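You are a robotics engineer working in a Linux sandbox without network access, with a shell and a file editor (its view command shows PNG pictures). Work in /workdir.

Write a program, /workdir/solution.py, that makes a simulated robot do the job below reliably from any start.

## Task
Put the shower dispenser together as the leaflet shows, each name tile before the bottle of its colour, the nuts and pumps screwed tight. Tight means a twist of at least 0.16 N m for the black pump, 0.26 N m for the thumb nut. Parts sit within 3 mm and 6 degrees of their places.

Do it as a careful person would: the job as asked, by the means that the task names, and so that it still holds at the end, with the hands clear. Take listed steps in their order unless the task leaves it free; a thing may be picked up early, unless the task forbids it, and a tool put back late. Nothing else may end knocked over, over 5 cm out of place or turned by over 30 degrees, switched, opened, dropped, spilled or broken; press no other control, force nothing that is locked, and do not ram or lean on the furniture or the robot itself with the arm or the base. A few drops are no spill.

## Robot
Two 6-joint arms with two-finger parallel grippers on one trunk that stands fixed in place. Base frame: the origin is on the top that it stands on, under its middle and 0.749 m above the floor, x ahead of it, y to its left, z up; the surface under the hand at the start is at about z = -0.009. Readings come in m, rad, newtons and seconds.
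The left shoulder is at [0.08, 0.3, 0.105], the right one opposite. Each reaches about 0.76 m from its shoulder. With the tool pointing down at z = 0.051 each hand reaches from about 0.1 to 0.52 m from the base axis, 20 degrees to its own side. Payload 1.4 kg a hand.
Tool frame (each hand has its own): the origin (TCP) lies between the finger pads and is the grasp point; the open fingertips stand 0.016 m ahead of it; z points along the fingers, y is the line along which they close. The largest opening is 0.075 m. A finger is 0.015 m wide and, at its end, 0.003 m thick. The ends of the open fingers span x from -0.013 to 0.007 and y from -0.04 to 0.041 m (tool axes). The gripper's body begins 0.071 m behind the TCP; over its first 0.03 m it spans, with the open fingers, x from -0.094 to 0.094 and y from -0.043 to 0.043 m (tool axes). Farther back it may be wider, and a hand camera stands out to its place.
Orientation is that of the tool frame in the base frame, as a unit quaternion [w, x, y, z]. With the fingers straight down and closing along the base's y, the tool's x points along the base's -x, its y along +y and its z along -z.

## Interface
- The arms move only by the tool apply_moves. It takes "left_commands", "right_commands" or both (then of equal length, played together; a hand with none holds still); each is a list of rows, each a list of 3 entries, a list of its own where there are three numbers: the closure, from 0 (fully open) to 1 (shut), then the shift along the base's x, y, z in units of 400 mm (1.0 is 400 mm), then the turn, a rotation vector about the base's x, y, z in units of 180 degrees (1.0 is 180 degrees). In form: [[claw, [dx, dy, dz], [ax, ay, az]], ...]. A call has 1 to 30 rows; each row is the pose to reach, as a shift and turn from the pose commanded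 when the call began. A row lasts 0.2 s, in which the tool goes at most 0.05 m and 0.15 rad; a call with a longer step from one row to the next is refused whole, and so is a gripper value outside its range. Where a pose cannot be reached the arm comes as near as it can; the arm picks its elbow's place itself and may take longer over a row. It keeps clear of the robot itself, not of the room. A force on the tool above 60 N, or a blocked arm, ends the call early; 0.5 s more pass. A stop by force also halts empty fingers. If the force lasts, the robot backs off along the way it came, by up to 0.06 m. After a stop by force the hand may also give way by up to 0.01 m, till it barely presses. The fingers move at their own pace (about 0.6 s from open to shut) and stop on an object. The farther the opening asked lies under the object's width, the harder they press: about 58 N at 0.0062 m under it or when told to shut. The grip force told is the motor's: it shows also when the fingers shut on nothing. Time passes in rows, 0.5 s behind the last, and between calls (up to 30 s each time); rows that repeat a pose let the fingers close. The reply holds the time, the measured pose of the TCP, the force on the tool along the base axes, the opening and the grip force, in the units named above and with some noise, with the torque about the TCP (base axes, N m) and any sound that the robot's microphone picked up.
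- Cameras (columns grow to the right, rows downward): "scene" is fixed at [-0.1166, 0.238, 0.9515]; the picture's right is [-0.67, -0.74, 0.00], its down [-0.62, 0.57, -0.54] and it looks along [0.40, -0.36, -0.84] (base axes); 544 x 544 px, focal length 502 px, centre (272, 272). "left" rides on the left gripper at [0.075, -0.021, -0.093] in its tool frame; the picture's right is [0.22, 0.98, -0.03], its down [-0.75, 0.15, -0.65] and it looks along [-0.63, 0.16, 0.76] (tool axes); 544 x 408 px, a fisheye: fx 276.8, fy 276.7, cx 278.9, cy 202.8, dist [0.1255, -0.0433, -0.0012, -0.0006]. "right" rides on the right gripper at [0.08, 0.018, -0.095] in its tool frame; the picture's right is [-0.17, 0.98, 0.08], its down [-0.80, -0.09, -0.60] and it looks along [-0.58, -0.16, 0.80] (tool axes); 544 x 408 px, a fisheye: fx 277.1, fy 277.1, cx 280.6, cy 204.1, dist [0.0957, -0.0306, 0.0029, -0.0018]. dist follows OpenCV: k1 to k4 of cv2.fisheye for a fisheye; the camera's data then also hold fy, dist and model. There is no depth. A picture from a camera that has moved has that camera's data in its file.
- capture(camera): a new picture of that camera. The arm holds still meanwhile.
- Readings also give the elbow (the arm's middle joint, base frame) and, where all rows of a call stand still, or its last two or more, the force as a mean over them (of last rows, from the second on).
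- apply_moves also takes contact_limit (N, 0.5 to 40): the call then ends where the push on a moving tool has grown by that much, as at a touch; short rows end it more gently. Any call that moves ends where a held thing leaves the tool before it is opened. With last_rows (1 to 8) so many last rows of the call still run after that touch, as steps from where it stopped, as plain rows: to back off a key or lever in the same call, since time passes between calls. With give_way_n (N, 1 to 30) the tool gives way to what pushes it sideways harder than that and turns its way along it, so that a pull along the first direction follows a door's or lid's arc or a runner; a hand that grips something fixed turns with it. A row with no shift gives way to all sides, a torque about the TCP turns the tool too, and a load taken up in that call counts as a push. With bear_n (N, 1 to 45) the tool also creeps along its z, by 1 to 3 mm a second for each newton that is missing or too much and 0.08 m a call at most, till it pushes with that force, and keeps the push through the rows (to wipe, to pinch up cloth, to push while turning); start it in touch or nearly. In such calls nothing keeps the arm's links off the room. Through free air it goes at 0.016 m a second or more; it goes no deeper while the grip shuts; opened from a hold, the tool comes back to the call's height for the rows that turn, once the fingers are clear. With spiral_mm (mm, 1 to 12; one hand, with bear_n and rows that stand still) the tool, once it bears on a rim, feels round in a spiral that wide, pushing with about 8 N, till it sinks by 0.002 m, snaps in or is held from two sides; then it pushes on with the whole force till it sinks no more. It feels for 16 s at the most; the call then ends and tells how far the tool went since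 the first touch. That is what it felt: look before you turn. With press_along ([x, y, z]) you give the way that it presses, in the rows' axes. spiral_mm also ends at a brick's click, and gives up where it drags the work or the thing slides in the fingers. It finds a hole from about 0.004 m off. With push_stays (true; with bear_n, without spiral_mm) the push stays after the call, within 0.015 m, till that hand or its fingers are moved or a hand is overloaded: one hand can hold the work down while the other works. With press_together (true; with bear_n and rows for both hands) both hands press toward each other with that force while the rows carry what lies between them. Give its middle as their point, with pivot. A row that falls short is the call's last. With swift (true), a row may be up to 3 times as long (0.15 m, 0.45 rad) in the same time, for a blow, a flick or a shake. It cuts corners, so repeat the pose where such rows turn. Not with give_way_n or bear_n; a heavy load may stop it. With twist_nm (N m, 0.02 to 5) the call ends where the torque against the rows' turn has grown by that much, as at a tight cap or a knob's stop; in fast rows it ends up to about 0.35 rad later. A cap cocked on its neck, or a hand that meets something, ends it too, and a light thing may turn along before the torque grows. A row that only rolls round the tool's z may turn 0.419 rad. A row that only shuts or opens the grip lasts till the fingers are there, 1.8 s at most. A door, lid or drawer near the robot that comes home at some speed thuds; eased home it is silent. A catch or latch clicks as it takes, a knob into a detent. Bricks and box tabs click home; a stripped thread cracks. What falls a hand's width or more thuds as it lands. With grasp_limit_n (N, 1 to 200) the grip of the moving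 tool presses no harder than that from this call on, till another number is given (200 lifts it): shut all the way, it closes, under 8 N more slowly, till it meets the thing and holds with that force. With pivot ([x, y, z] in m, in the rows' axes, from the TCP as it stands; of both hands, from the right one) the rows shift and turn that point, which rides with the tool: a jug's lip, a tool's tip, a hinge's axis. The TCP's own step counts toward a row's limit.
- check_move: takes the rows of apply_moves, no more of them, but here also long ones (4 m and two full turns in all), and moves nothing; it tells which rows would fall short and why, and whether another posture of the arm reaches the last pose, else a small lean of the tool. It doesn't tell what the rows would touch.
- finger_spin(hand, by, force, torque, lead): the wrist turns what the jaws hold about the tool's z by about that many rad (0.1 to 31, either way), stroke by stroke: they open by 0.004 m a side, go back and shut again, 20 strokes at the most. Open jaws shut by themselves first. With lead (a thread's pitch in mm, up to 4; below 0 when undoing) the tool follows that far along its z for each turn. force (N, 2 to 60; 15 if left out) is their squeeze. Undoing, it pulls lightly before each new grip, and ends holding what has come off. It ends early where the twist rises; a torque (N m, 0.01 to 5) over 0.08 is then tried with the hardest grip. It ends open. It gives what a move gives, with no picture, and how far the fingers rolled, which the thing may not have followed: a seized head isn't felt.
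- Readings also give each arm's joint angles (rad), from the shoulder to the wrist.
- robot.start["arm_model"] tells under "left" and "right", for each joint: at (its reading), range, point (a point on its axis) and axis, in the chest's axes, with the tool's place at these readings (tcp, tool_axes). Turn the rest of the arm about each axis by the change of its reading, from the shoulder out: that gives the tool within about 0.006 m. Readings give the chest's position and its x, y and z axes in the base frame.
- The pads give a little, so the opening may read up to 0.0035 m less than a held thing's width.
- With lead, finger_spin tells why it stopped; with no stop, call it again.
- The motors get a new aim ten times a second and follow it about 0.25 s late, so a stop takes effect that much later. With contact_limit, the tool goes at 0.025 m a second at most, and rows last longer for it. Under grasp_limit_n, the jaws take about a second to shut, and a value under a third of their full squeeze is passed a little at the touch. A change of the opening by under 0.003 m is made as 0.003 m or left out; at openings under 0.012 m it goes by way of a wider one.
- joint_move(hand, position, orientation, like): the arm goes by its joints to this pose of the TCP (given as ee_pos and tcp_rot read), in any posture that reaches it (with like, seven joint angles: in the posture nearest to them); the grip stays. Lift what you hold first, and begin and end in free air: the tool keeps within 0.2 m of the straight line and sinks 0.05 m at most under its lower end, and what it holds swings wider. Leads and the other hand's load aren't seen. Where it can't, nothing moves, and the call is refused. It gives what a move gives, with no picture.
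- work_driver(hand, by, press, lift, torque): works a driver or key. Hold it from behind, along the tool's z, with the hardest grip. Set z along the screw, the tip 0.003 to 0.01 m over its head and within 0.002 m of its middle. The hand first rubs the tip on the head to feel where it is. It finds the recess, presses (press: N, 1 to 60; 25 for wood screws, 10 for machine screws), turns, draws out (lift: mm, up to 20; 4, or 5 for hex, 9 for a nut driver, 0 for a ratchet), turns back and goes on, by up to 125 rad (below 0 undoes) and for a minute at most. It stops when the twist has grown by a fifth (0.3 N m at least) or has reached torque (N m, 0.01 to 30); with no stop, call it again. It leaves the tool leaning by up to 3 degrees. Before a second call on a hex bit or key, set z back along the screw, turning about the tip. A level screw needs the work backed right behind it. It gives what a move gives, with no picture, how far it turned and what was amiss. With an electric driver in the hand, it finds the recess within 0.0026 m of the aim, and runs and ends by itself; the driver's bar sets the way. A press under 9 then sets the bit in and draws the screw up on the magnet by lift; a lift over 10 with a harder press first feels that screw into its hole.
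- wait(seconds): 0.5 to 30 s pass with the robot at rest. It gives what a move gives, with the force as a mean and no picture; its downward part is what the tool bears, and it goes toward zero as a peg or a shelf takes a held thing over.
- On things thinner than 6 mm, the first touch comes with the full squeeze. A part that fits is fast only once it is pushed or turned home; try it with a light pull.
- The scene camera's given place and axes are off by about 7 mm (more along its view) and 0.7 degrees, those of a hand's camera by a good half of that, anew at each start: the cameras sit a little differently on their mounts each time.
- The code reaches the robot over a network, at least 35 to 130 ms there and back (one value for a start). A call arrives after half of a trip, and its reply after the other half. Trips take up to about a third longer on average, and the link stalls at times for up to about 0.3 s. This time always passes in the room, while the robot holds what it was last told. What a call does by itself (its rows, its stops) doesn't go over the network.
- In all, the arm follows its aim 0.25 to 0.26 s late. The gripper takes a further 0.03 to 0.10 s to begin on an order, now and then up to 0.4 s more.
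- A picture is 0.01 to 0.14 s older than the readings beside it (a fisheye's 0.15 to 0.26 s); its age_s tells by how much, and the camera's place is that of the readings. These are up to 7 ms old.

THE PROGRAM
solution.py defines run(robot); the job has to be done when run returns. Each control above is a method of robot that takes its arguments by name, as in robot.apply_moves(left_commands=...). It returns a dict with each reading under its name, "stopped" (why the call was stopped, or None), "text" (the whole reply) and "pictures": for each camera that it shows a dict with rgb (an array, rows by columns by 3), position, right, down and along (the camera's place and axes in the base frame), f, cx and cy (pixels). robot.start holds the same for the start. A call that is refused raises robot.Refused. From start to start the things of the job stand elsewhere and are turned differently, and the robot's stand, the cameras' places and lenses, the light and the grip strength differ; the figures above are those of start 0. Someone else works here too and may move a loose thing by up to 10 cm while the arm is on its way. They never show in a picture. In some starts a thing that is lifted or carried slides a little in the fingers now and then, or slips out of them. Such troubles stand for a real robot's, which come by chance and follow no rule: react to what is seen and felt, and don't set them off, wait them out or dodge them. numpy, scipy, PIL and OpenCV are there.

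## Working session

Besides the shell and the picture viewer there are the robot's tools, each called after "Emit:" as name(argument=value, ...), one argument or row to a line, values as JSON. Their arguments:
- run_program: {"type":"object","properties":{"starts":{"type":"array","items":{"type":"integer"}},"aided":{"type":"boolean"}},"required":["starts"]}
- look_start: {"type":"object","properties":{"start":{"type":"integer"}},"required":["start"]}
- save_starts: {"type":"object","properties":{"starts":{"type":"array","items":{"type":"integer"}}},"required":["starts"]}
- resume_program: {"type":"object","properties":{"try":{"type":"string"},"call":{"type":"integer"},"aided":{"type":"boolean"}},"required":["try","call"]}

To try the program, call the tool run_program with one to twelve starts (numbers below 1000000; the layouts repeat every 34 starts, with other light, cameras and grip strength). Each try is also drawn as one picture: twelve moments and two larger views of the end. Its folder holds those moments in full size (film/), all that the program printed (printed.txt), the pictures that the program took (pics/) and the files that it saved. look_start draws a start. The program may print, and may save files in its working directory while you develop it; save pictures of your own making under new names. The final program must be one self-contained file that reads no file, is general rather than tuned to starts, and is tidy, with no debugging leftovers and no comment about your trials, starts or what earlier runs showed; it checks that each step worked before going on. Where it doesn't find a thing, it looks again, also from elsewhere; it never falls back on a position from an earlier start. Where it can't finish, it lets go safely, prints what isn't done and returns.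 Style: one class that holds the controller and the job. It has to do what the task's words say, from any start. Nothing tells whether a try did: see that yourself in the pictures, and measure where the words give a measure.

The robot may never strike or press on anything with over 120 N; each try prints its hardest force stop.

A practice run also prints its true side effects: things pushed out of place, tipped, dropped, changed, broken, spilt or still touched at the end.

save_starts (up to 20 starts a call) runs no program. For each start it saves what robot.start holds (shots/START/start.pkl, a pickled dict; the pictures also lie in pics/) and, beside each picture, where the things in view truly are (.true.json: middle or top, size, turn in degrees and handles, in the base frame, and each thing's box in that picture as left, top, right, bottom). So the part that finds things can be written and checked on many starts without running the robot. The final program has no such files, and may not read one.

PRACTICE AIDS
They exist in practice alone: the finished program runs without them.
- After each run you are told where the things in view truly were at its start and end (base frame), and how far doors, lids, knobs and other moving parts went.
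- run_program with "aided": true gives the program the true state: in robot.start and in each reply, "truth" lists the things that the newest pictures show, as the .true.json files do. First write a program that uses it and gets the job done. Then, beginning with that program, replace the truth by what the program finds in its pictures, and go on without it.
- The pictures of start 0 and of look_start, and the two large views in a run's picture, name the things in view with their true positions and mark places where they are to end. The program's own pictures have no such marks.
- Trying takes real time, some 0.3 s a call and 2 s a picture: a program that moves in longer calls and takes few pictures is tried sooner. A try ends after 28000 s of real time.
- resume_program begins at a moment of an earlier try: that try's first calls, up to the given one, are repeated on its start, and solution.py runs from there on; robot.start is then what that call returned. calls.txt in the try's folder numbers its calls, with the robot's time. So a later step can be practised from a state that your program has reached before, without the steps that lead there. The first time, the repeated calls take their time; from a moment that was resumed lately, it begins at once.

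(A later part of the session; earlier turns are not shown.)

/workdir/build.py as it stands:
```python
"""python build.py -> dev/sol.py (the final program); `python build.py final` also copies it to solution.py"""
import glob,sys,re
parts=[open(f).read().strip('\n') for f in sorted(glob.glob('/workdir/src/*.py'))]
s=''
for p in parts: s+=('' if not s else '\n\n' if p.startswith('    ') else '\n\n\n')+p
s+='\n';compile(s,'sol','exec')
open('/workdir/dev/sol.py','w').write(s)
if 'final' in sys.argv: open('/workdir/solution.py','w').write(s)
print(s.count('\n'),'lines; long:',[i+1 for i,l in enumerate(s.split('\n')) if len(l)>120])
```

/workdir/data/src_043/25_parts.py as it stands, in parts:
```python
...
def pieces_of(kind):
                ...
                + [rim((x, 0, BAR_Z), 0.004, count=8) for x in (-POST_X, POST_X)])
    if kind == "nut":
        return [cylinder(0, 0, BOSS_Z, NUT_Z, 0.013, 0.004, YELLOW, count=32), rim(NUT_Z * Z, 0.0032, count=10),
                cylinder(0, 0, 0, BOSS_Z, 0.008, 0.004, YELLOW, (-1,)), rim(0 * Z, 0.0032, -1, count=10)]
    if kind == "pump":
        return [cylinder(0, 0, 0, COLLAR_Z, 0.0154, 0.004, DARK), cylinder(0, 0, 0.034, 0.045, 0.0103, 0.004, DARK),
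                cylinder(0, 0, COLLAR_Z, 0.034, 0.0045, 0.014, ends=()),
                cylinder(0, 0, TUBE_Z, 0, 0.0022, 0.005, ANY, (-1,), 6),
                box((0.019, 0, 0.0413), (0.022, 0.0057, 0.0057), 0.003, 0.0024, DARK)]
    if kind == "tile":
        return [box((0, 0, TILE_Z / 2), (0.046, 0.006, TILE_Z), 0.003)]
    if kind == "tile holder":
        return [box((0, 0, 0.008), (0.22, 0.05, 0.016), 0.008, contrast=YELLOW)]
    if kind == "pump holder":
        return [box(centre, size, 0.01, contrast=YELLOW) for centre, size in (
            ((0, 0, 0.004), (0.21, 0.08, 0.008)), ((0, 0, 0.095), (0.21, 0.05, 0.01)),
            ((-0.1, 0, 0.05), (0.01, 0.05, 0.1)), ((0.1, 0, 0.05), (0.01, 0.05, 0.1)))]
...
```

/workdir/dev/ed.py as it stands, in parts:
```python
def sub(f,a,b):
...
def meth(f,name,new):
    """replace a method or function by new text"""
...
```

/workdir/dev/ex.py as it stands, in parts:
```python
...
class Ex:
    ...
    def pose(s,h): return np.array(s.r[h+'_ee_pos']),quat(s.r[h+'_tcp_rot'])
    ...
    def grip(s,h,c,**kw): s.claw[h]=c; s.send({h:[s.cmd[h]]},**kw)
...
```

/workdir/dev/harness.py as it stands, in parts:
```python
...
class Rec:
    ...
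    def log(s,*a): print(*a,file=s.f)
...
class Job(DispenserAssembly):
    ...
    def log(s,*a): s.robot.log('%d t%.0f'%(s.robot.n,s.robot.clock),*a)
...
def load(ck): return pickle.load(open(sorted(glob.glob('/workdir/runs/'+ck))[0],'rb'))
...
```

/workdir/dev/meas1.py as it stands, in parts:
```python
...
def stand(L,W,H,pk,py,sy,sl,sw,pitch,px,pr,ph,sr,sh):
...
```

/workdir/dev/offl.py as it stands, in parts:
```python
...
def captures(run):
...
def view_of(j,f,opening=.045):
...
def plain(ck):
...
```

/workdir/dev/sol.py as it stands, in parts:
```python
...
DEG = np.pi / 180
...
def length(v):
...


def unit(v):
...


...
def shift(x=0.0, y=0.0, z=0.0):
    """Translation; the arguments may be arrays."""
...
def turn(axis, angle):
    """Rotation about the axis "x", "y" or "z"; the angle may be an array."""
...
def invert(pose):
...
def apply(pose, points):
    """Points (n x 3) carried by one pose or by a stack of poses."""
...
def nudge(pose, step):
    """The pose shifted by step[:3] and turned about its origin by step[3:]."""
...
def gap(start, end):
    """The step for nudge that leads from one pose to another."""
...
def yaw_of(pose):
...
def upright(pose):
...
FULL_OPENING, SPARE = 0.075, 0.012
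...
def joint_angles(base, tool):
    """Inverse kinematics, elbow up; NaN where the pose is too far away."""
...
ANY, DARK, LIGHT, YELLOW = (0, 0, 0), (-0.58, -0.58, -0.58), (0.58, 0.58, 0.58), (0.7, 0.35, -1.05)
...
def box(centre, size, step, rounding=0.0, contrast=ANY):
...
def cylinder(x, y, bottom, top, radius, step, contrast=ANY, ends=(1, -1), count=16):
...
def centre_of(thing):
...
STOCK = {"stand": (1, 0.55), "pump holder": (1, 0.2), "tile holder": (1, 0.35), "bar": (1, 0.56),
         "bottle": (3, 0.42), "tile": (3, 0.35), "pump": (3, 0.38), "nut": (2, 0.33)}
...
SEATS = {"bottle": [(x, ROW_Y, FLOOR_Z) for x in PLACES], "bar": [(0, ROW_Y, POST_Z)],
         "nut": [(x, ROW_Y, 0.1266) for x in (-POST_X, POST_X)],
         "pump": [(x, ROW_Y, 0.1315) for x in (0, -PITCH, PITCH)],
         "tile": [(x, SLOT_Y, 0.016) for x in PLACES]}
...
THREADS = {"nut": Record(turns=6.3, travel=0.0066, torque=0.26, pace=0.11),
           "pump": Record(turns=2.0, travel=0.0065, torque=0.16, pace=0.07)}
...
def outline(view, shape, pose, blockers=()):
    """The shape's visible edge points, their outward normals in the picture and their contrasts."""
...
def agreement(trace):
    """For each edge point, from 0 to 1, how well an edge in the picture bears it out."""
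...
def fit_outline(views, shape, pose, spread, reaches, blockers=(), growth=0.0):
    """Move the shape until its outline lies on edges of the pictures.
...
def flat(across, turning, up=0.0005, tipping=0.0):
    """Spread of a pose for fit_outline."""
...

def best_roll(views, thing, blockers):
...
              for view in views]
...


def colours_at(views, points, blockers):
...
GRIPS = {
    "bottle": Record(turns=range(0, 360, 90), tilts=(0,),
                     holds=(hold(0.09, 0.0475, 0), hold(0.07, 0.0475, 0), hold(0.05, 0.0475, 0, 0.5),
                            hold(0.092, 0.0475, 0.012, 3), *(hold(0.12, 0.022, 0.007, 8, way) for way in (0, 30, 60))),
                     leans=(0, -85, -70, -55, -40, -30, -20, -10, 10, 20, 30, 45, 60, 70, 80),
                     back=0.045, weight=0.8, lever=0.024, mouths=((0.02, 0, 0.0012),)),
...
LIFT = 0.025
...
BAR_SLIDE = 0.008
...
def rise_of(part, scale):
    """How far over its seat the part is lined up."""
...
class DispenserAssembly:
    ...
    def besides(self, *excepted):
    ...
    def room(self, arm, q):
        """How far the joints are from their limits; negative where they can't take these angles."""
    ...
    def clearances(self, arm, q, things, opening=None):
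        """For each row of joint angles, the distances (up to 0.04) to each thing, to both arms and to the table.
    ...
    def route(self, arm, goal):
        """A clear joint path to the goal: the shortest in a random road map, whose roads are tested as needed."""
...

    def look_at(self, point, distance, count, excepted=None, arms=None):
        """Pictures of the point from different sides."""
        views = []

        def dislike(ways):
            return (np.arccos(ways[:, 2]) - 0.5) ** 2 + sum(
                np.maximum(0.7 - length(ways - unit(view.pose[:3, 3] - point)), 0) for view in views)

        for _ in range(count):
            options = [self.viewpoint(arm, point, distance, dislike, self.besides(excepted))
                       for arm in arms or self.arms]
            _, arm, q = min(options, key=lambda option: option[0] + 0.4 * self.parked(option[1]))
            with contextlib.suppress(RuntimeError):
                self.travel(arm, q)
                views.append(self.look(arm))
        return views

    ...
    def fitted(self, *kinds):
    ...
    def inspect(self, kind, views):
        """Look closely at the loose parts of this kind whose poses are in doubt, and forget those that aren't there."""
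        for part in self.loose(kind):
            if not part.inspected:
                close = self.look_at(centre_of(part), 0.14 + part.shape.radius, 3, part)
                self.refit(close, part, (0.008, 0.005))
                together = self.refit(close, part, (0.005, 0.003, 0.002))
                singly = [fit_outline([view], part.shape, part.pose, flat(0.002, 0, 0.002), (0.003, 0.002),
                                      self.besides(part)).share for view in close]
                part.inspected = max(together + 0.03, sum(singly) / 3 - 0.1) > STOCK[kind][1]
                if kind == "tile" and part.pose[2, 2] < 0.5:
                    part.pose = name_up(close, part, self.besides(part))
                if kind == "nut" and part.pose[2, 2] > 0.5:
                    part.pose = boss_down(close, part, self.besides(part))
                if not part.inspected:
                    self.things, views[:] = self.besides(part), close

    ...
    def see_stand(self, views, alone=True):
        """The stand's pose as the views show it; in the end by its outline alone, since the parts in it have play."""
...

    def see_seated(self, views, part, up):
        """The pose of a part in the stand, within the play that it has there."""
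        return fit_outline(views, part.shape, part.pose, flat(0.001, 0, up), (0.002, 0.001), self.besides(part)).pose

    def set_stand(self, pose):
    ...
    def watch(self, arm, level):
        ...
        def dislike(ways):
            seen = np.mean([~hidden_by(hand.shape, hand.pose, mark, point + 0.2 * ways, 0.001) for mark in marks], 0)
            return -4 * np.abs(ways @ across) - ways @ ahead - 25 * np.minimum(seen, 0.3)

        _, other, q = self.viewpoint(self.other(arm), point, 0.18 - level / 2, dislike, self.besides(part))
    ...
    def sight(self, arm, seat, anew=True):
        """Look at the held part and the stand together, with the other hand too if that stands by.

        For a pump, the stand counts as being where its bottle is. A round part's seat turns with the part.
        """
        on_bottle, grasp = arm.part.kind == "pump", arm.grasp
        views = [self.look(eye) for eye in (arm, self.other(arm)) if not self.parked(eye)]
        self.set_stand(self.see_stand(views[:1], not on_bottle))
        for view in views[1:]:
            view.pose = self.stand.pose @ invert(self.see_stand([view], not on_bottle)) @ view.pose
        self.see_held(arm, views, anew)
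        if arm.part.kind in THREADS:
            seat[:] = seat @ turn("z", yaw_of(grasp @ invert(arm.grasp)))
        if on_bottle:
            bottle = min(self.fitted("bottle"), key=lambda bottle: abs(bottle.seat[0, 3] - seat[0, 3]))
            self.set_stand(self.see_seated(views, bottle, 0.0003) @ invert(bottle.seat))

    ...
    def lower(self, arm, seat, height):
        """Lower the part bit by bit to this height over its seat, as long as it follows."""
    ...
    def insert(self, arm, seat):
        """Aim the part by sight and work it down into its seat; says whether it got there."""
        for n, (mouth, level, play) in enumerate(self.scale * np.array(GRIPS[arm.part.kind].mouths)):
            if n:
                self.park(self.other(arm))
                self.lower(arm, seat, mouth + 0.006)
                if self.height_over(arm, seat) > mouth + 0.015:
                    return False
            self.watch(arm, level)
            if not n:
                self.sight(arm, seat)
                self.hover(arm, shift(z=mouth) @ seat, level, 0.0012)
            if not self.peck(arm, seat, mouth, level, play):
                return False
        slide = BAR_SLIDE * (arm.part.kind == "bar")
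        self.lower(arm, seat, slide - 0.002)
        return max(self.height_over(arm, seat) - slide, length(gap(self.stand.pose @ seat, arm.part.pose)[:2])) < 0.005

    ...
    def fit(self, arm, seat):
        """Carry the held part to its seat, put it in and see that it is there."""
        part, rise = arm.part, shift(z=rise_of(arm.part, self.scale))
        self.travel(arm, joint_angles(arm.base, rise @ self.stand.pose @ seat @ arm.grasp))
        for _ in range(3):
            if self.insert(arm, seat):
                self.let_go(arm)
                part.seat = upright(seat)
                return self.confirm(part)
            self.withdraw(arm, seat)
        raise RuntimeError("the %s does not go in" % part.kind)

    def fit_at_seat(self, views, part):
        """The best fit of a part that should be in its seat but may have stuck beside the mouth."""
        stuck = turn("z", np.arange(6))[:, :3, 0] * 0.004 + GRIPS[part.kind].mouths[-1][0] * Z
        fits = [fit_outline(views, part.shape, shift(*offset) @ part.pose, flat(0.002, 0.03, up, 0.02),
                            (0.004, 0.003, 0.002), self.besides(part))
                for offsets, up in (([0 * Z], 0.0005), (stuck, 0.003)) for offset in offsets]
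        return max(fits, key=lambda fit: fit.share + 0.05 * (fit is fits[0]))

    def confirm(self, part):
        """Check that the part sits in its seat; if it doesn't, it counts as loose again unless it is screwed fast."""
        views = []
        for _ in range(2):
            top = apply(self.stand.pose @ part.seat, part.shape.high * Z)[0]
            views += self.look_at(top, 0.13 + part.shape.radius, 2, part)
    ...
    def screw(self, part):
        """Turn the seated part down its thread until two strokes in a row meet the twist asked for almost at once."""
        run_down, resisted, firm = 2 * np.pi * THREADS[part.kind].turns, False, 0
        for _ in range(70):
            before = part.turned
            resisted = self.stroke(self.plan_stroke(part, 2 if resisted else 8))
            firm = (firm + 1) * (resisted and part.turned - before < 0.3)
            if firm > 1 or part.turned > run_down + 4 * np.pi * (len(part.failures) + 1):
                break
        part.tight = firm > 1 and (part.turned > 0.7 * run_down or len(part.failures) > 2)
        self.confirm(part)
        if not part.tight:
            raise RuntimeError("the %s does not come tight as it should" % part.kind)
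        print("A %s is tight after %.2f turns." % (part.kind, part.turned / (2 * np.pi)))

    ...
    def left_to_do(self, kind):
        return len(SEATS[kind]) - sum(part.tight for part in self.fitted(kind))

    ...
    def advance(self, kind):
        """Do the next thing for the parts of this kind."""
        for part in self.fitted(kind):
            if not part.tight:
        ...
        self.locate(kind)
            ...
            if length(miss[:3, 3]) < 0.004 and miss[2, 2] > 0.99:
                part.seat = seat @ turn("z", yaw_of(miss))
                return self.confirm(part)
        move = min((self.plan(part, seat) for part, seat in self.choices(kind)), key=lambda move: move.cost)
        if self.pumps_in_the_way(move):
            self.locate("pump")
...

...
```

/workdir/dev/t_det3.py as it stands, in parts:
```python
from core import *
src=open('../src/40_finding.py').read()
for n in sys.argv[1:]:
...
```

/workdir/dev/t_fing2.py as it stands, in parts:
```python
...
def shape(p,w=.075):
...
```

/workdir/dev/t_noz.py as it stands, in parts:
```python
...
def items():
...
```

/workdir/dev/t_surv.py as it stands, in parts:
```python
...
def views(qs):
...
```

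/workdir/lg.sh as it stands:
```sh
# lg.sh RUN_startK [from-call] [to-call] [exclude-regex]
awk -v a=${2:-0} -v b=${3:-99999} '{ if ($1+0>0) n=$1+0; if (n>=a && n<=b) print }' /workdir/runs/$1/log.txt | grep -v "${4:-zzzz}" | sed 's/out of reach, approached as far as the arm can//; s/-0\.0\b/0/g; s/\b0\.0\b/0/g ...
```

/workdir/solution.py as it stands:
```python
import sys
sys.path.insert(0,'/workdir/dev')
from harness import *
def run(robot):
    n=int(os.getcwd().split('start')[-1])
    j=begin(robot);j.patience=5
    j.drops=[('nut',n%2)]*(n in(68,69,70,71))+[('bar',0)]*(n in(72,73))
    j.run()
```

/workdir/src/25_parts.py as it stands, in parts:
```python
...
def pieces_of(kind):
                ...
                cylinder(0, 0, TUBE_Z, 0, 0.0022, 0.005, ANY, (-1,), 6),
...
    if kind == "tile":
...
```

View /workdir/v/a.jpg

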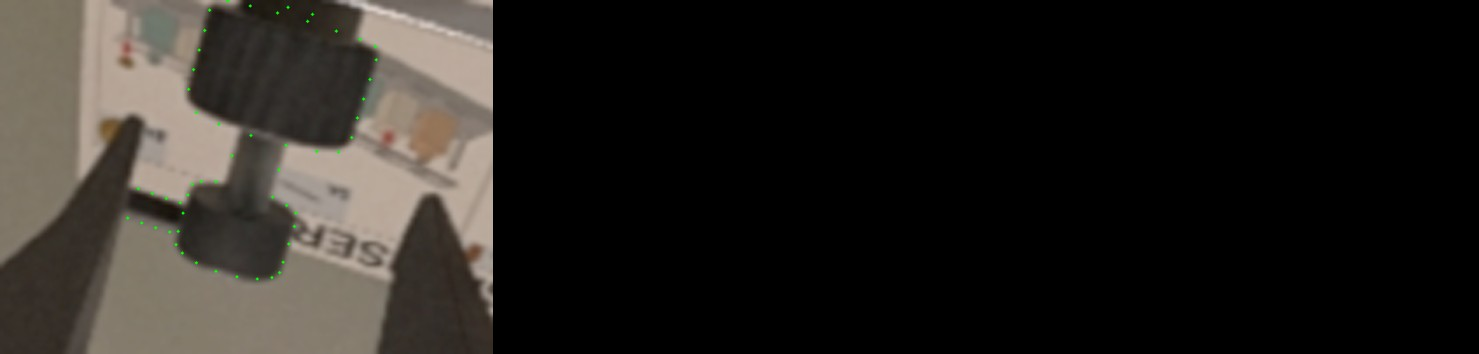

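```bash
cd /workdir
cd dev && cat > e.py <<'E'
from ed import *
meth('40_finding','best_roll','''
def best_roll(views, thing, blockers):
    """The thing's pose, turned about its own axis to where its outline off that axis fits the views best."""
    solids, edges, turns = thing.shape.solids, thing.shape.edges, turn("z", np.arange(0, 360, 3) * DEG)
    edges = edges[(edges[:, 12] > 0) & edges[:, :2].any(1)]
    turned = np.vstack([np.c_[edges[:, :12] @ np.kron(np.eye(4), way[:3, :3].T), edges[:, 12:]] for way in turns])
    traces = [outline(view, Record(solids=solids[solids[:, 6] > 0], edges=turned), thing.pose, blockers)
              for view in views]
    scores = sum(np.bincount(trace.index // len(edges), agreement(trace) - 0.25, len(turns)) for trace in traces)
    return thing.pose @ turns[np.argmax(scores)]
''')
sub('25_parts','''                box((0.019, 0, 0.0413), (0.022, 0.0057, 0.0057), 0.003, 0.0024, DARK)]''','''                box((0.019, 0, 0.0413), (0.022, 0.0057, 0.0057), 0.003, 0.0024, DARK),
                cylinder(0.027, 0, 0.035, 0.04, 0.0028, 1, DARK, ())]''')
E
python e.py && cd .. && python build.py && cd dev && cat > t_conf.py <<'E'
from offl import *
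def confirms(r,kinds):
  for d in sorted(glob.glob('/workdir/runs/%s_start*'%r)):
    run=d.split('/')[-1];C=captures(run);K=sorted(glob.glob(d+'/ck_*_take.pkl')+glob.glob(d+'/ck_*_end.pkl'))
    for l in open(d+'/log.txt'):
        if 'SEATED' not in l: continue
        n=int(l.split()[0]);ck=[k for k in K if int(k.split('ck_')[1][:4])>=n][0]
        kind=[k for k in SEATS if k in l]
        if not kind or kind[0] not in kinds or int(ck.split('ck_')[1][:4])>n+25: continue
        kind=kind[0];j,_,_=plain(ck.split('runs/')[1])
        before=[k for k in K if int(k.split('ck_')[1][:4])<n][-1];m=load(before.split('runs/')[1])[0].extra
        part=min(j.fitted(kind),key=lambda p:abs(p.seat[0,3]-m.seat[0,3]),default=None)
        if part is None: continue
        yield run,n,j,part,[view_of(j,C[c],m.width+SPARE) for c in [c for c in C if c<=n][-2:]],l
if __name__=='__main__':
    for run,n,j,part,V,l in confirms(sys.argv[1],sys.argv[2:]):
        j.set_stand(j.see_stand(V))
        for v in V: v.pose=j.stand.pose@invert(j.see_stand([v]))@v.pose
        P=j.stand.pose@shift(*part.seat[:3,3]);H=[shift()]+[shift(z=.006)@turn('x',k*6*DEG)@shift(z=-.006) for k in(1,-1)]+[shift(z=.006)@turn('y',k*16*DEG) for k in(1,-1)]
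        F=[fit_outline(V,part.shape,P@h,flat(.0005,.01,.0005,.005),(.003,.002),j.besides(part)) for h in H]
        f=j.fit_at_seat(V,part);top=apply(invert(P)@f.pose,.034*Z*j.scale)[0]-.034*Z*j.scale
        print(run[9:],n,' '.join('%.2f'%f.share for f in F),'| %.2f'%f.share,(top*1e3).round(1),'face',['%.2f'%(unit(v.pose[:3,3]-centre_of(part))@P[:3,1]) for v in V],l.split('(')[1].split('want')[0])
E
python t_conf.py 043 tile
```

```text
1997 lines; long: []
68 1568 0.74 0.62 0.42 0.30 0.32 | 0.75 [-0.7 -0.5  0.1] face ['0.19', '-0.27'] -1 -0) foot 17 yaw 0 tilt 0 
68 1604 0.70 0.25 0.67 0.34 0.40 | 0.70 [-0.4  0.6 -0. ] face ['-0.15', '-0.19'] -1 1) foot 17 yaw 0 tilt 0 
68 1646 0.70 0.25 0.62 0.27 0.33 | 0.71 [-0.8  0.5  0. ] face ['-0.21', '0.14'] -1 1) foot 17 yaw 0 tilt 0 
69 2021 0.71 0.63 0.68 0.21 0.29 | 0.73 [-0.3  0.4 -0.4] face ['-0.67', '-0.42'] -0 1) foot 16 yaw 179 tilt 0 
69 2097 0.83 0.42 0.75 0.40 0.37 | 0.84 [ 0.5  0.7 -0.4] face ['-0.18', '-0.05'] 0 1) foot 16 yaw 0 tilt 0 
69 2185 0.43 0.29 0.45 0.30 0.46 | 0.44 [ 0.3  0.9 -0. ] face ['-0.05', '-0.71'] 1 1) foot 16 yaw 180 tilt 17 
70 1538 0.74 0.43 0.73 0.30 0.43 | 0.77 [-0.4  0.6 -0.5] face ['-0.59', '0.10'] -1 -0) foot 15 yaw 179 tilt 0 
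70 1596 0.75 0.31 0.63 0.27 0.34 | 0.78 [ 0.6  0.4 -0.2] face ['-0.19', '-0.30'] 1 -1) foot 15 yaw 180 tilt 0 
70 1650 0.72 0.70 0.65 0.27 0.37 | 0.72 [-0.5  0.1 -0.3] face ['-0.39', '0.13'] -0 -0) foot 15 yaw -1 tilt 0 
71 1703 0.84 0.26 0.73 0.35 0.47 | 0.85 [-0.   0.5 -0.2] face ['-0.50', '-0.03'] 0 1) foot 17 yaw 180 tilt 0 
71 1921 0.68 0.32 0.60 0.27 0.33 | 0.68 [-0.8  0.5 -0.7] face ['-0.30', '-0.24'] -0 1) foot 17 yaw 180 tilt 0 
71 1983 0.69 0.27 0.68 0.40 0.40 | 0.70 [-0.8  0.6  0.1] face ['-0.69', '0.05'] -1 -0) foot 17 yaw 0 tilt 0 
72 1592 0.62 0.19 0.51 0.31 0.31 | 0.63 [0.3 0.2 0. ] face ['-0.12', '0.13'] 1 -0) foot 16 yaw 179 tilt 0 
72 1634 0.85 0.27 0.76 0.34 0.33 | 0.86 [ 0.5  0.3 -0.5] face ['-0.55', '-0.08'] 0 0) foot 16 yaw 179 tilt 0 
72 1690 0.76 0.36 0.70 0.29 0.23 | 0.77 [ 0.1  0.3 -0.2] face ['-0.27', '-0.34'] -1 0) foot 16 yaw 180 tilt 0 
73 1586 0.81 0.74 0.79 0.35 0.35 | 0.82 [ 0.6 -0.1 -0.1] face ['-0.46', '0.16'] 1 -0) foot 16 yaw 179 tilt 0 
73 1628 0.79 0.38 0.72 0.30 0.31 | 0.79 [ 0.9  0.8 -0.3] face ['-0.25', '-0.59'] 0 1) foot 16 yaw 180 tilt 1 
73 1664 0.84 0.78 0.73 0.35 0.46 | 0.84 [-0.2  0.6 -0.5] face ['-0.51', '-0.03'] -1 -0) foot 16 yaw 0 tilt 0 
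74 1548 0.63 0.35 0.54 0.35 0.37 | 0.63 [-0.7 -0.  -0. ] face ['-0.10', '0.34'] -1 -0) foot 16 yaw 181 tilt 0 
74 1609 0.78 0.46 0.70 0.28 0.31 | 0.79 [0.4 0.3 0.2] face ['0.18', '-0.36'] -0 0) foot 16 yaw 180 tilt 0 
74 1684 0.76 0.38 0.72 0.41 0.40 | 0.77 [-0.1  0.4 -0.2] face ['-0.06', '-0.20'] -1 0) foot 16 yaw -1 tilt 0 
75 1586 0.77 0.45 0.74 0.34 0.37 | 0.77 [-0.   0.5 -0.4] face ['-0.58', '-0.02'] -0 1) foot 16 yaw 180 tilt 0 
75 1634 0.82 0.75 0.72 0.33 0.33 | 0.83 [ 0.6 -0.3 -0.4] face ['-0.55', '-0.17'] 1 0) foot 16 yaw 0 tilt 0 
75 1672 0.74 0.80 0.44 0.31 0.31 | 0.81 [-0.2 -2.6 -0.5] face ['-0.61', '-0.10'] 0 -1) foot 16 yaw 180 tilt 6 
76 1454 0.79 0.29 0.71 0.34 0.22 | 0.79 [ 0.8  0.2 -0.3] face ['-0.28', '0.14'] 1 1) foot 16 yaw 181 tilt 0 
76 1501 0.80 0.52 0.74 0.27 0.29 | 0.81 [0.9 0.4 0.3] face ['-0.25', '-0.53'] -0 1) foot 16 yaw 180 tilt 0 
76 1543 0.73 0.69 0.68 0.24 0.24 | 0.73 [ 0.8 -0.3 -0.6] face ['-0.36', '-0.55'] 0 -0) foot 16 yaw 180 tilt 0 
77 1659 0.80 0.38 0.72 0.29 0.28 | 0.81 [ 0.8  0.5 -0.4] face ['-0.19', '-0.29'] 1 -1) foot 15 yaw 180 tilt 0 
77 1719 0.81 0.27 0.83 0.47 0.52 | 0.84 [ 0.4  0.2 -0.2] face ['-0.09', '0.05'] 1 -1) foot 15 yaw 182 tilt 0 
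77 1779 0.70 0.27 0.64 0.37 0.37 | 0.69 [0.1 0.4 0.4] face ['0.16', '-0.13'] 1 1) foot 15 yaw 0 tilt 0 
78 1892 0.71 0.59 0.23 0.23 0.27 | 0.73 [ 0.9 -0.4 -0.1] face ['-0.62', '-0.25'] 0 -1) foot 17 yaw 180 tilt 0 
78 2023 0.74 0.32 0.66 0.25 0.23 | 0.74 [0.3 0.5 0. ] face ['-0.28', '-0.33'] -1 1) foot 17 yaw 0 tilt 0 
78 2305 0.86 0.22 0.73 0.38 0.44 | 0.87 [-0.3  0.4 -0.1] face ['-0.20', '-0.06'] -1 0) foot 17 yaw 0 tilt 0 
79 1481 0.77 0.40 0.67 0.30 0.25 | 0.77 [ 0.2  0.3 -0.5] face ['-0.45', '-0.26'] -0 -0) foot 16 yaw 181 tilt 0 
79 1520 0.82 0.49 0.67 0.26 0.31 | 0.84 [-0.1  0.4 -0.3] face ['-0.57', '-0.18'] -1 0) foot 16 yaw 180 tilt 0 
79 1648 0.65 0.30 0.59 0.51 0.44 | 0.65 [ 0.5  0.4 -0. ] face ['-0.11', '0.00'] 0 0) foot 16 yaw 180 tilt 0 
```

```bash
cd /workdir/dev && cat > e.py <<'E'
from ed import *
sub('60_seeing','''    def see_seated(''','''    def align(self, views, alone=True):
        """Correct each camera's pose so that its picture shows the stand where that is taken to be."""
        for view in views:
            view.pose = self.stand.pose @ invert(self.see_stand([view], alone)) @ view.pose

    def see_seated(''')
sub('70_handling','''        for view in views[1:]:
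            view.pose = self.stand.pose @ invert(self.see_stand([view], not on_bottle)) @ view.pose
''','''        self.align(views[1:], not on_bottle)
''')
meth('70_handling','fit_at_seat','''
    def fit_at_seat(self, views, part):
        """The best fit of a part that should be in its seat but may have stuck at the mouth, wholly or by one end."""
        mouth, middle = GRIPS[part.kind].mouths[-1][0], shift(*part.shape.centre)
        stuck = [shift(0.004 * np.cos(n), 0.004 * np.sin(n), mouth) for n in range(6)]
        if part.kind not in THREADS:
            stuck += [shift(z=mouth / 2) @ middle @ turn("y", way * mouth / part.shape.high[0]) @ invert(middle)
                      for way in (0.53, -0.53)]
        fits = [fit_outline(views, part.shape, part.pose @ offset, flat(0.002, 0.03, up, 0.02),
                            (0.004, 0.003, 0.002), self.besides(part))
                for offsets, up in (([shift()], 0.0005), (stuck, 0.003)) for offset in offsets]
        return max(fits, key=lambda fit: fit.share + 0.05 * (fit is fits[0]))
''')
E
python e.py && cd .. && python build.py && cd dev && cat > t_x.py <<'E'
from t_conf import *
for run,n,j,part,V,l in confirms('043',sys.argv[1:]):
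    if part.kind=='tile' and n not in(2185,1672,1648,1592): continue
    j.set_stand(j.see_stand(V));P=j.stand.pose@part.seat;T=part.shape.high*Z;out=''
    for k in (0,1):
        if k: j.align(V)
        f=j.fit_at_seat(V,part);S=invert(j.stand.pose)
        out+='| %.2f %s top %.1f '%(f.share,fmt(gap(S@P,S@f.pose)),1e3*length(apply(f.pose,T)-apply(P,T))[0])
    print(run[9:],n,part.kind,out,l.split('(')[1].split('want')[0].replace('foot','').replace('yaw','').replace('tilt',''))
E
python t_x.py tile bar; python t_x.py bottle | head -20; cat > t_x2.py <<'E'
from t_noz import *
for G,run,n,j,part,V in items():
    if len(V)<2: continue
    part.seat=upright(j.extra.seat)@shift(z=-.0062*j.scale*(n!=G[0][1]));j.set_stand(j.stand.pose);P=part.pose;T=part.shape.high*Z;out=''
    for k in (0,1):
        if k: j.align(V)
        f=j.fit_at_seat(V,part);S=invert(j.stand.pose)
        out+=' %.2f %.1f %.1f %.1f'%(f.share,1e3*length(gap(P,f.pose)[:3]),length(gap(P,f.pose)[3:5])/DEG,1e3*length(apply(f.pose,T)-apply(P,T))[0])
    print(out)
E
python t_x2.py | python -c "
import sys,numpy as np
A=np.loadtxt(sys.stdin);print(np.percentile(A,[0,5,50,95,100],0).round(2))"
```

```text
2005 lines; long: []
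68 351 bar | 0.48 [-0.2 0.5 0.6 | -0.1 -0.5 0.6] top 0.8 | 0.73 [-0.7 -0.0 0.0 | -0.5 0.1 0.4] top 0.7  -0 -0)  123  0  0 
69 366 bar | 0.69 [-0.3 -1.0 -0.1 | 1.6 0.1 0.2] top 1.2 | 0.70 [-0.1 -1.1 0.1 | 1.1 -0.0 0.1] top 1.2  -1 -1)  115  180  0 
69 2185 tile | 0.66 [5.8 1.2 6.5 | 1.2 -16.4 1.1] top 6.4 | 0.67 [6.0 0.3 6.3 | -0.6 -16.9 0.1] top 6.2  1 1)  16  180  17 
70 311 bar | 0.65 [-0.0 -1.4 0.0 | -0.5 -0.3 -0.3] top 1.4 | 0.68 [0.1 -1.2 0.0 | -0.6 -0.0 -0.0] top 1.1  0 -1)  110  180  0 
71 297 bar | 0.82 [0.2 0.4 0.0 | -0.6 -0.0 0.1] top 0.6 | 0.84 [0.1 0.3 -0.1 | -0.7 -0.0 0.1] top 0.4  0 0)  119  1  0 
72 450 bar | 0.61 [0.2 1.8 -0.5 | -1.0 -0.1 0.2] top 2.0 | 0.69 [0.4 1.2 -0.2 | 1.1 -0.2 -0.1] top 1.2  1 1)  114  180  0 
72 1592 tile | 0.54 [0.1 0.4 0.3 | 0.4 0.5 -0.2] top 0.5 | 0.63 [0.1 0.8 0.0 | 1.0 0.4 -0.5] top 0.4  1 -0)  16  179  0 
73 416 bar | 0.83 [-1.0 0.2 -0.1 | 0.6 0.1 -0.0] top 1.0 | 0.85 [-1.0 0.2 -0.2 | 0.0 0.1 -0.0] top 1.0  -1 1)  116  180  180 
74 322 bar | 0.71 [0.1 0.8 -0.2 | 0.6 -0.2 -0.0] top 0.8 | 0.72 [0.0 0.9 -0.3 | 0.7 -0.1 -0.0] top 0.9  0 1)  115  180  0 
75 323 bar | 0.72 [0.4 1.5 -0.8 | 0.8 -0.1 -0.2] top 1.6 | 0.74 [0.7 2.0 -1.4 | 1.3 -0.5 -0.4] top 2.4  -0 1)  112  0  0 
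75 1672 tile | 0.73 [-0.5 -0.6 -0.2 | 3.5 0.1 0.4] top 2.7 | 0.81 [0.0 -0.6 -0.5 | 3.3 -0.4 0.0] top 2.6  0 -1)  16  180  6 
76 314 bar | 0.79 [0.1 0.6 -0.2 | -0.0 -0.0 0.1] top 0.6 | 0.79 [0.2 0.5 0.1 | -0.2 0.0 0.0] top 0.5  -0 1)  115  0  0 
77 303 bar | 0.77 [-0.4 0.9 -0.5 | 0.4 0.2 -0.0] top 1.1 | 0.76 [-0.4 1.0 -0.6 | 0.4 0.3 0.1] top 1.2  -0 2)  111  180  0 
78 302 bar | 0.63 [-0.0 0.5 -0.0 | 0.4 -0.0 0.1] top 0.5 | 0.75 [-0.3 -0.5 0.1 | 0.3 0.1 -0.3] top 0.6  -0 -1)  124  180  0 
79 314 bar | 0.72 [-0.4 -0.3 0.2 | -1.4 -0.4 0.2] top 0.5 | 0.73 [-0.4 -0.5 0.1 | -1.4 -0.2 0.2] top 0.5  1 -1)  113  0  0 
79 1648 tile | 0.63 [0.3 1.4 -0.2 | 1.2 -0.3 0.2] top 0.8 | 0.65 [0.5 0.5 -0.0 | 0.2 -0.0 0.3] top 0.7  0 0)  16  180  0 
68 196 bottle | 0.79 [-0.1 -0.4 0.1 | -0.2 0.1 0.6] top 0.2 | 0.83 [1.0 -0.2 0.4 | -0.1 -0.3 0.3] top 0.6  2 -0)  8  0  0 
68 239 bottle | 0.82 [-0.5 1.1 -0.2 | 0.6 -0.0 1.1] top 0.7 | 0.86 [-0.2 1.3 0.3 | 0.6 -0.1 0.6] top 0.6  -0 -1)  8  180  0 
68 275 bottle | 0.79 [0.3 0.1 0.4 | 0.1 -0.3 -0.1] top 0.6 | 0.83 [0.5 0.6 -0.1 | 0.2 -0.2 0.2] top 0.1  0 -0)  8  91  0 
69 178 bottle | 0.79 [1.0 -0.9 0.0 | -0.4 -0.4 -0.6] top 0.2 | 0.79 [1.1 -1.1 0.2 | -0.5 -0.4 -0.8] top 0.2  0 -1)  8  89  0 
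69 219 bottle | 0.76 [0.4 -0.6 -0.2 | -0.2 0.0 -0.4] top 0.5 | 0.77 [0.0 -1.0 0.5 | -0.3 0.1 -0.1] top 0.5  -0 -0)  8  89  0 
69 286 bottle | 0.76 [2.3 -0.5 0.3 | -0.2 -0.9 0.7] top 0.3 | 0.74 [2.4 -0.2 -0.1 | -0.0 -1.1 0.5] top 0.2  -0 -1)  8  271  0 
70 166 bottle | 0.71 [0.5 0.2 0.1 | 0.0 -0.2 0.3] top 0.2 | 0.74 [0.6 0.2 0.0 | 0.0 -0.2 0.0] top 0.3  0 0)  8  180  0 
70 198 bottle | 0.69 [-0.3 0.1 0.6 | 0.2 0.2 0.2] top 0.6 | 0.84 [0.1 -0.5 0.5 | -0.0 -0.0 -0.8] top 0.7  -0 -0)  8  90  0 
70 239 bottle | 0.79 [0.0 1.1 0.1 | 0.3 0.1 -0.3] top 0.5 | 0.78 [-0.0 1.1 0.1 | 0.2 0.1 -0.3] top 0.6  -0 0)  8  180  0 
71 169 bottle | 0.81 [-0.4 -1.0 0.1 | -0.4 0.2 -0.7] top 0.1 | 0.81 [-0.7 -0.8 0.1 | -0.3 0.3 -1.2] top 0.2  -0 -1)  8  91  0 
71 201 bottle | 0.80 [-1.1 0.3 0.3 | 0.2 0.4 0.3] top 0.3 | 0.79 [-0.8 0.6 -0.1 | 0.2 0.2 0.4] top 0.3  -0 -0)  8  -89  0 
71 233 bottle | 0.76 [-0.8 0.5 0.5 | 0.1 0.2 0.6] top 0.6 | 0.77 [-0.9 0.4 0.4 | 0.0 0.3 0.6] top 0.6  -1 0)  8  0  0 
72 203 bottle | 0.73 [0.2 1.5 0.3 | 0.8 -0.0 0.9] top 0.4 | 0.80 [0.4 0.6 0.3 | 0.4 -0.0 1.2] top 0.5  1 -0)  8  180  0 
72 250 bottle | 0.77 [-0.9 0.1 0.0 | 0.0 0.4 0.5] top 0.1 | 0.86 [-0.0 -0.5 0.1 | -0.2 0.1 0.3] top 0.3  -1 -1)  8  91  0 
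72 285 bottle | 0.75 [-1.1 -1.4 0.1 | -0.4 0.6 1.0] top 0.6 | 0.84 [-0.6 -1.1 0.1 | -0.3 0.4 0.9] top 0.4  1 -1)  8  270  0 
73 168 bottle | 0.76 [-0.5 -0.6 0.1 | -0.2 0.1 -0.2] top 0.2 | 0.77 [-0.4 -0.4 0.0 | -0.2 0.1 -0.5] top 0.2  -0 0)  8  0  0 
73 212 bottle | 0.75 [0.3 -1.2 0.2 | -0.2 0.2 -0.0] top 0.9 | 0.75 [-0.3 -1.4 0.5 | -0.4 0.3 -0.5] top 0.9  0 -1)  8  0  0 
73 250 bottle | 0.66 [0.5 1.3 -0.6 | 0.4 0.3 -1.6] top 1.3 | 0.76 [-0.7 0.8 0.2 | 0.3 0.3 -0.1] top 0.2  -1 1)  8  180  0 
74 198 bottle | 0.68 [-0.1 0.7 0.3 | 0.2 -0.1 0.3] top 0.5 | 0.84 [-0.8 0.2 0.2 | 0.0 0.3 0.3] top 0.3  -0 0)  8  -90  0 
74 230 bottle | 0.79 [-1.3 0.5 -0.1 | 0.3 0.5 -0.5] top 0.2 | 0.81 [-0.4 -0.3 0.1 | 0.0 0.2 0.1] top 0.3  -0 0)  8  180  0 
[[0.41 0.2  0.   0.2  0.44 0.2  0.   0.2 ]
 [0.43 0.3  0.1  0.4  0.46 0.3  0.1  0.4 ]
 [0.56 0.9  0.4  1.   0.58 0.9  0.3  0.9 ]
 [0.7  1.65 0.9  1.6  0.71 1.6  0.7  1.65]
 [0.74 2.2  1.   2.2  0.75 2.7  0.9  2.7 ]]
```

```bash
cd /workdir/dev && cat > e.py <<'E'
from ed import *
meth('70_handling','confirm','''
    def sits(self, part):
        """Whether the part is seen to sit in its seat, a tile also upright; finds where a pump's nozzle points."""
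        views, top, tile = [], shift(z=part.shape.high[2]), part.kind == "tile"
        for _ in range(2):
            views += self.look_at((self.stand.pose @ part.seat @ top)[:3, 3], 0.13 + part.shape.radius, 2, part,
                                  side=-self.stand.pose[:3, 1] * tile)
            self.set_stand(self.see_stand(views))
            self.align(views)
            fit = self.fit_at_seat(views, part)
            miss, part.pose = gap(part.pose @ top, fit.pose @ top), fit.pose
            if (fit.share > (0.7 + 0.6 * tile) * STOCK[part.kind][1] and length(miss[:3]) < 0.004 - 0.002 * tile
                    and length(miss[3:5]) < 6 * DEG):
                if part.kind == "pump":
                    nozzle = yaw_of(invert(self.stand.pose) @ best_roll(views, part, self.besides(part)))
                    part.seat = shift(*part.seat[:3, 3]) @ turn("z", nozzle)
                self.set_stand(self.stand.pose)
                return True
        return False

    def confirm(self, part):
        """Check that the part sits in its seat; if it doesn't, it counts as loose again unless it is screwed fast."""
        seen = self.sits(part)
        part.inspected = seen or (part.tight and part.kind in THREADS)
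        if not part.inspected:
            part.seat, part.turned = None, 0.0
        if not seen:
            raise RuntimeError("the %s does not sit in its place" % part.kind)
''')
sub('60_seeing','''count, excepted=None, arms=None):
        """Pictures of the point from different sides."""''','''count, excepted=None, arms=None, side=0 * Z):
        """Pictures of the point from different directions, which lean to this side."""''')
sub('60_seeing','''            return (np.arccos(ways[:, 2]) - 0.5) ** 2 + sum(
''','''            return (np.arccos(ways[:, 2]) - 0.5) ** 2 - 3 * np.minimum(ways @ side, 0.3) + sum(
''')
sub('70_handling','''            return -4 * np.abs(ways @ across) - ways @ ahead - 25 * np.minimum(seen, 0.3)
''','''            face = np.minimum(np.abs(ways @ part.pose[:3, 1]), 0.4) * (part.kind == "tile")
            return -4 * np.abs(ways @ across) - ways @ ahead - 25 * np.minimum(seen, 0.3) - 8 * face
''')
sub('70_handling','''        slide = BAR_SLIDE * (arm.part.kind == "bar")
        self.lower(arm, seat, slide - 0.002)
''','''        if arm.part.kind == "tile":
            seat = nudge(seat, 0.6 * gap(seat, upright(seat)))
        slide = BAR_SLIDE * (arm.part.kind == "bar")
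        self.lower(arm, seat, slide - 0.002)
''')
sub('70_handling','''        """Aim the part by sight and work it down into its seat; says whether it got there."""''','''        """Aim the part by sight and work it down into its seat; says whether it got there.

        A tile is straightened at the end, since it would stay wedged if it leaned as far as its slot lets it.
        """''')
sub('80_job','''sum(part.tight for part''','''sum(part.tight and part.inspected for part''')
sub('80_job','''            if not part.tight:
                return self.screw(part)
''','''            if not part.inspected:
                return self.confirm(part)
            if not part.tight:
                return self.screw(part)
''')
sub('80_job','''                return self.confirm(part)
        move =''','''                with contextlib.suppress(RuntimeError):
                    return self.confirm(part)
        move =''')
E
python e.py && cd .. && python build.py && ./lg.sh 043_start73 416 440 "stand[12]\|settle\|held\|width"; ./lg.sh 043_start73 705 775 "stand[12]\|settle\|held\|width"; ./lg.sh 043_start73 1300 1325 "stand[12]\|settle\|held\|width"; ./lg.sh 043_start79 1200 1270 "stand[12]\|settle\|held\|width";  ./lg.sh 043_start77 580 630 "stand[12]\|settle\|held\|width"
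```

```text
2024 lines; long: []
416 t904 SEATED locking bar (-1 1) foot 116 yaw 180 tilt 180 want foot 116
423 t920 refit3 nut 0.65 [0.3 0.7 2.5 | 0 0 2.3] true off 3 tilt 0/0
423 t920 refit3 nut 0.67 [0.1 0 0.8 | 0 0 8.2] true off 2 tilt 0/0
429 t936 refit3 nut 0.57 [0.1 1.1 -0.1 | 0 0 6.7] true off 4 tilt 0/0
429 t936 refit3 nut 0.61 [-0.5 0.2 -0.1 | 0 0 15.1] true off 4 tilt 0/0
429 t936 TAKE nut left cost 4.2 lean 20 w26 [-0.045  0.088  0.002] 
431 t944 MISHAP nut there is no clear way for the left arm @ advance take travel route
439 t969 stand4 0.60 n1905 [0.3 1.1 1.2 | 0.1 -0.1 0] z 1.2
714 t1524 stroke nut 5.31 RESISTED thumb nut (1 0) foot 122 yaw 227 tilt 0
718 t1531 SEATED thumb nut (1 0) foot 122 yaw 227 tilt 0 want foot 123
718 t1531 TIGHT nut 5.31
718 t1531 TAKE nut left cost 6.8 lean 20 w26 [-0.045  0.086 -0.003] 
719 t1533 MISHAP nut there is no clear way for the left arm @ advance take travel route
727 t1554 stand4 0.64 n1770 [0.6 -0.6 0.7 | -0.2 0.1 0] z 0.6
734 t1574 refit3 nut 0.59 [-0.2 1.7 2.2 | 0 0 -1.8] true off 3 tilt 0/0
734 t1574 refit3 nut 0.60 [0.2 -0.1 0.5 | 0 -0.1 -6.4] true off 3 tilt 0/0
734 t1574 TAKE nut left cost 5.3 lean 20 w26 [-0.045  0.088 -0.   ] 
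735 t1576 MISHAP nut there is no clear way for the left arm @ advance take travel route
743 t1601 stand4 0.65 n1925 [-0.8 0.1 -0.3 | 0.1 0 -0.1] z 0.2
750 t1618 refit3 nut 0.69 [0 -1.1 -1.0 | 0 0 0.3] true off 3 tilt 0/0
750 t1618 refit3 nut 0.69 [0 0 0 | 0 0 0.5] true off 3 tilt 0/0
750 t1618 TAKE nut left cost 5.7 lean 20 w26 [-0.045  0.087 -0.001] 
751 t1620 MISHAP nut there is no clear way for the left arm @ advance take travel route
759 t1644 stand4 0.64 n1868 [-0.1 0.1 0.5 | -0.1 0 0.1] z 0.7
765 t1659 refit3 nut 0.62 [0.1 0.8 2.3 | 0 0 0.9] true off 3 tilt 0/0
765 t1659 refit3 nut 0.64 [0.2 0.1 0.3 | 0.1 0 3.3] true off 3 tilt 0/0
765 t1659 TAKE nut left cost 4.9 lean 20 w26 [-0.045  0.087  0.002] 
769 t1674 refit1 nut 0.80 [-0.6 -0.5 -0.3 | 0 0 0] true off 3 tilt 0/0
1301 t2882 stroke pump 1.89 RESISTED black pump (7 3) foot 41 yaw 111 tilt 0
1305 t2890 SEATED black pump (7 3) foot 41 yaw 111 tilt 0 want foot 41
1305 t2890 TIGHT pump 1.89
1305 t2890 TAKE pump right cost 14.6 lean 100 w4 [-0.035 -0.141  0.027] spot [ 0.144 -0.489]
1306 t2894 MISHAP pump there is no clear way for the right arm @ advance take travel route
1315 t2919 stand4 0.60 n1362 [-0.8 1.0 1.0 | 0.2 -0.1 0.1] z -0.5
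1321 t2933 refit3 pump 0.45 [0.8 -0.1 -3.3 | -121.3 24.5 7.3] true off 16 tilt 92/93
1321 t2933 refit3 pump 0.45 [0 0.2 0 | 46.7 -9.0 -2.9] true off 11 tilt 92/94
1321 t2933 TAKE pump right cost 15.3 lean 100 w4 [-0.034 -0.141  0.024] spot [ 0.247 -0.262]
1325 t2948 refit1 pump 0.58 [-2.1 -1.1 0 | 0 0 0.3] true off 13 tilt 92/94
1205 t2476 stroke pump 2.24 RESISTED black pump (3 6) foot 40 yaw 147 tilt 0
1209 t2483 SEATED black pump (3 6) foot 40 yaw 147 tilt 0 want foot 40
1209 t2483 TIGHT pump 2.24
1209 t2483 TAKE pump right cost 9.8 lean 48 w31 [ 0.251 -0.509  0.015] 
1213 t2496 refit1 pump 0.55 [0.5 -0.5 -0.1 | 0 0 -0.1] true off 5 tilt 90/90
1218 t2504 MISHAP pump there is no clear way for the right arm @ advance fit travel route
1231 t2535 stand4 0.65 n1485 [-0.1 0.6 -2.2 | 0 0.6 0] z -0.4
1237 t2549 refit3 pump 0.66 [0.1 -1.2 0.5 | 3.0 -1.4 0.2] true off 5 tilt 90/90
1237 t2549 refit3 pump 0.65 [-0.1 -0.1 0 | 0.3 0.1 0] true off 4 tilt 90/90
1237 t2549 TAKE pump right cost 12.6 lean 48 w31 [ 0.251 -0.511  0.016] 
1241 t2560 refit1 pump 0.50 [0.8 1.0 -0.2 | 0 0 0] true off 6 tilt 90/90
1251 t2589 OVER kin 106.5 [1.5 0.9 105.9 | 0.3 -0.5 -0.2] black pump (-0 8) foot 153 yaw 201 tilt 0
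1253 t2590 OVER kin 98.9 [1.1 -1.9 99.2 | 0.4 1.3 -1.5] black pump (-1 5) foot 146 yaw 200 tilt 2
1256 t2595 OVER kin 79.0 [-3.0 3.7 78.9 | -1.7 0 -1.6] black pump (-5 10) foot 124 yaw 199 tilt 2
1256 t2595 PECK pump mouth 92.4 1 True
1265 t2608 OVER kin 16.3 [1.0 0.1 16.7 | -0.2 0.6 -0.4] black pump (-1 8) foot 63 yaw 201 tilt 0
1270 t2615 OVER kin 0.2 [-1.2 1.6 0.4 | -1.0 0.4 -1.0] black pump (-3 9) foot 46 yaw 200 tilt 1
1270 t2615 PECK pump mouth 8.4 1 True
581 t1208 stroke nut 7.24 RESISTED thumb nut (0 -1) foot 116 yaw -43 tilt 0
585 t1216 SEATED thumb nut (0 -1) foot 116 yaw -43 tilt 0 want foot 117
585 t1216 TIGHT nut 7.24
585 t1216 TAKE nut right cost 8.1 lean 35 w25 [ 0.128 -0.238 -0.001] 
588 t1238 refit1 nut 0.17 [0.4 0.1 0.2 | 0 0 0] true off 3 tilt 0/0
588 t1238 MISHAP nut the nut is not where it was @ advance take
596 t1252 stand4 0.65 n1935 [1.0 0.1 -1.7 | 0.1 0.4 0] z -1.1
602 t1271 refit3 nut 0.69 [0.2 -0.4 0.3 | 0 0 0.5] true off 2 tilt 0/0
602 t1271 refit3 nut 0.71 [-0.1 0.2 0.1 | 0 0 3.4] true off 2 tilt 0/0
602 t1271 TAKE nut right cost 10.1 lean 35 w25 [ 0.129 -0.238 -0.   ] 
606 t1298 refit1 nut 0.21 [0 0.4 0.2 | 0 0 0] true off 3 tilt 0/0
606 t1298 MISHAP nut the nut is not where it was @ advance take
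614 t1311 stand4 0.71 n1813 [-1.3 0.4 0.8 | 0.2 0.2 -0.1] z -0.3
620 t1324 refit3 nut 0.71 [-0.2 -0.6 -0.5 | 0 0 -2.1] true off 2 tilt 0/0
620 t1324 refit3 nut 0.68 [0 0 0 | 0 0 -6.4] true off 2 tilt 0/0
620 t1324 TAKE nut right cost 12.3 lean 10 w25 [ 0.129 -0.238 -0.001] spot [ 0.172 -0.481]
624 t1347 refit1 nut 0.79 [-0.2 0.6 0.1 | 0 0 0] true off 3 tilt 0/0
```

```bash
cd /workdir/dev && cat > e.py <<'E'
from ed import *
sub('80_job','''                part.seat = seat @ turn("z", yaw_of(miss))
                with contextlib.suppress(RuntimeError):
                    return self.confirm(part)
''','''                part.seat, part.inspected = seat @ turn("z", yaw_of(miss)), False
                if self.sits(part):
                    return self.confirm(part)
                part.seat = None
''')
E
python e.py && cd .. && python build.py && cd dev && sed -n '/^def shortest_way/,$p' ../src/00_geometry.py && cat > t_route.py <<'E'
from offl import *
import subprocess
def cases():
  for l in subprocess.run("grep 'MISHAP.*no clear way' /workdir/runs/0{39,40,41,42,43}_start*/log.txt",shell=True,executable='bash',capture_output=True,text=True).stdout.strip().split('\n'):
    run=l.split('/')[3];n=int(l.split(':')[1].split()[0])
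    try: j,_,_=plain('%s/ck_%04d_mishap.pkl'%(run,n))
    except Exception as e: print(run,n,'no ck');continue
    m=j.move
    if m is None: print(l[14:]);continue
    if 'take travel route' in l: goal=m.part.pose@m.grip@shift(z=-GRIPS[m.part.kind].back)
    elif 'fit travel route' in l: goal=shift(z=rise_of(m.part,j.scale))@j.stand.pose@m.seat@m.arm.grasp
    elif 'put_down travel route' in l: goal=shift(z=LIFT)@m.spot@m.arm.grasp
    else: print(l[14:]);continue
    yield run,n,l,j,m.arm,joint_angles(m.arm.base,goal)
if __name__=='__main__':
  for run,n,l,j,arm,q in cases():
    out=''
    for k in range(3):
        t=time.time()
        try: out+=' ok%d'%len(j.route(arm,q));arm.trail=[]
        except RuntimeError as e: out+=' FAIL'
        out+='(%.1fs)'%(time.time()-t)
    c=j.clearances(arm,np.array([arm.q,q]),j.besides(arm.part));N=[t.kind for t in j.besides(arm.part)]+['other','self','table']
    print(run,n,l.split()[3],l.split('@ advance')[1].split()[0],out,[[(N[i],round(r[i]*1e3)) for i in np.flatnonzero(r<.02)] for r in c],j.room(arm,np.array([arm.q,q])).round(2))
E
time python t_route.py
```

```text
2025 lines; long: []
def shortest_way(roads, is_open):
    """The nodes on the shortest way from node 0 to node 1 by open roads, given their lengths; None if none is found."""
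    is_open = functools.cache(lambda a, b, test=is_open: test([a, b]))
    for _ in range(150):
        onward = dijkstra(roads, indices=1, return_predecessors=True)[1]
        way = [0, onward[0]]
        while way[-1] > 1:
            way.append(onward[way[-1]])
        if way[-1] != 1:
            break
        blocked = [(a, b) for a, b in zip(way, way[1:]) if not is_open(a, b)]
        if not blocked:
            return way
        for a, b in blocked:
            roads[a, b] = roads[b, a] = 0
    return None
039_start18 718 pump fit  FAIL(9.1s) ok5(1.6s) ok10(7.2s) [[('pump holder', 0), ('self', 18)], [('bottle', 11)]] [0.3  0.22]
040_start32 1271 pump fit  ok6(1.4s) ok17(6.7s) ok8(3.0s) [[('pump holder', 2)], [('bottle', 11)]] [0.41 0.42]
043_start73 431 nut take  FAIL(7.0s) ok19(6.2s) ok16(5.9s) [[], []] [0.08 0.18]
043_start73 719 nut take  FAIL(6.6s) FAIL(6.9s) FAIL(7.4s) [[], []] [0.38 0.2 ]
043_start73 735 nut take  FAIL(8.8s) FAIL(8.4s) FAIL(8.2s) [[], []] [0.01 0.16]
043_start73 751 nut take  ok5(2.5s) ok7(4.0s) ok4(3.6s) [[], []] [0.11 0.16]
043_start73 1306 pump take  FAIL(5.2s) FAIL(5.3s) FAIL(5.1s) [[], []] [0.16 0.12]
043_start79 1218 pump fit  ok8(2.9s) ok7(3.5s) ok6(2.1s) [[], [('bottle', 11)]] [0.5  0.19]
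real	2m9.245s
user	2m8.800s
sys	0m0.269s
```

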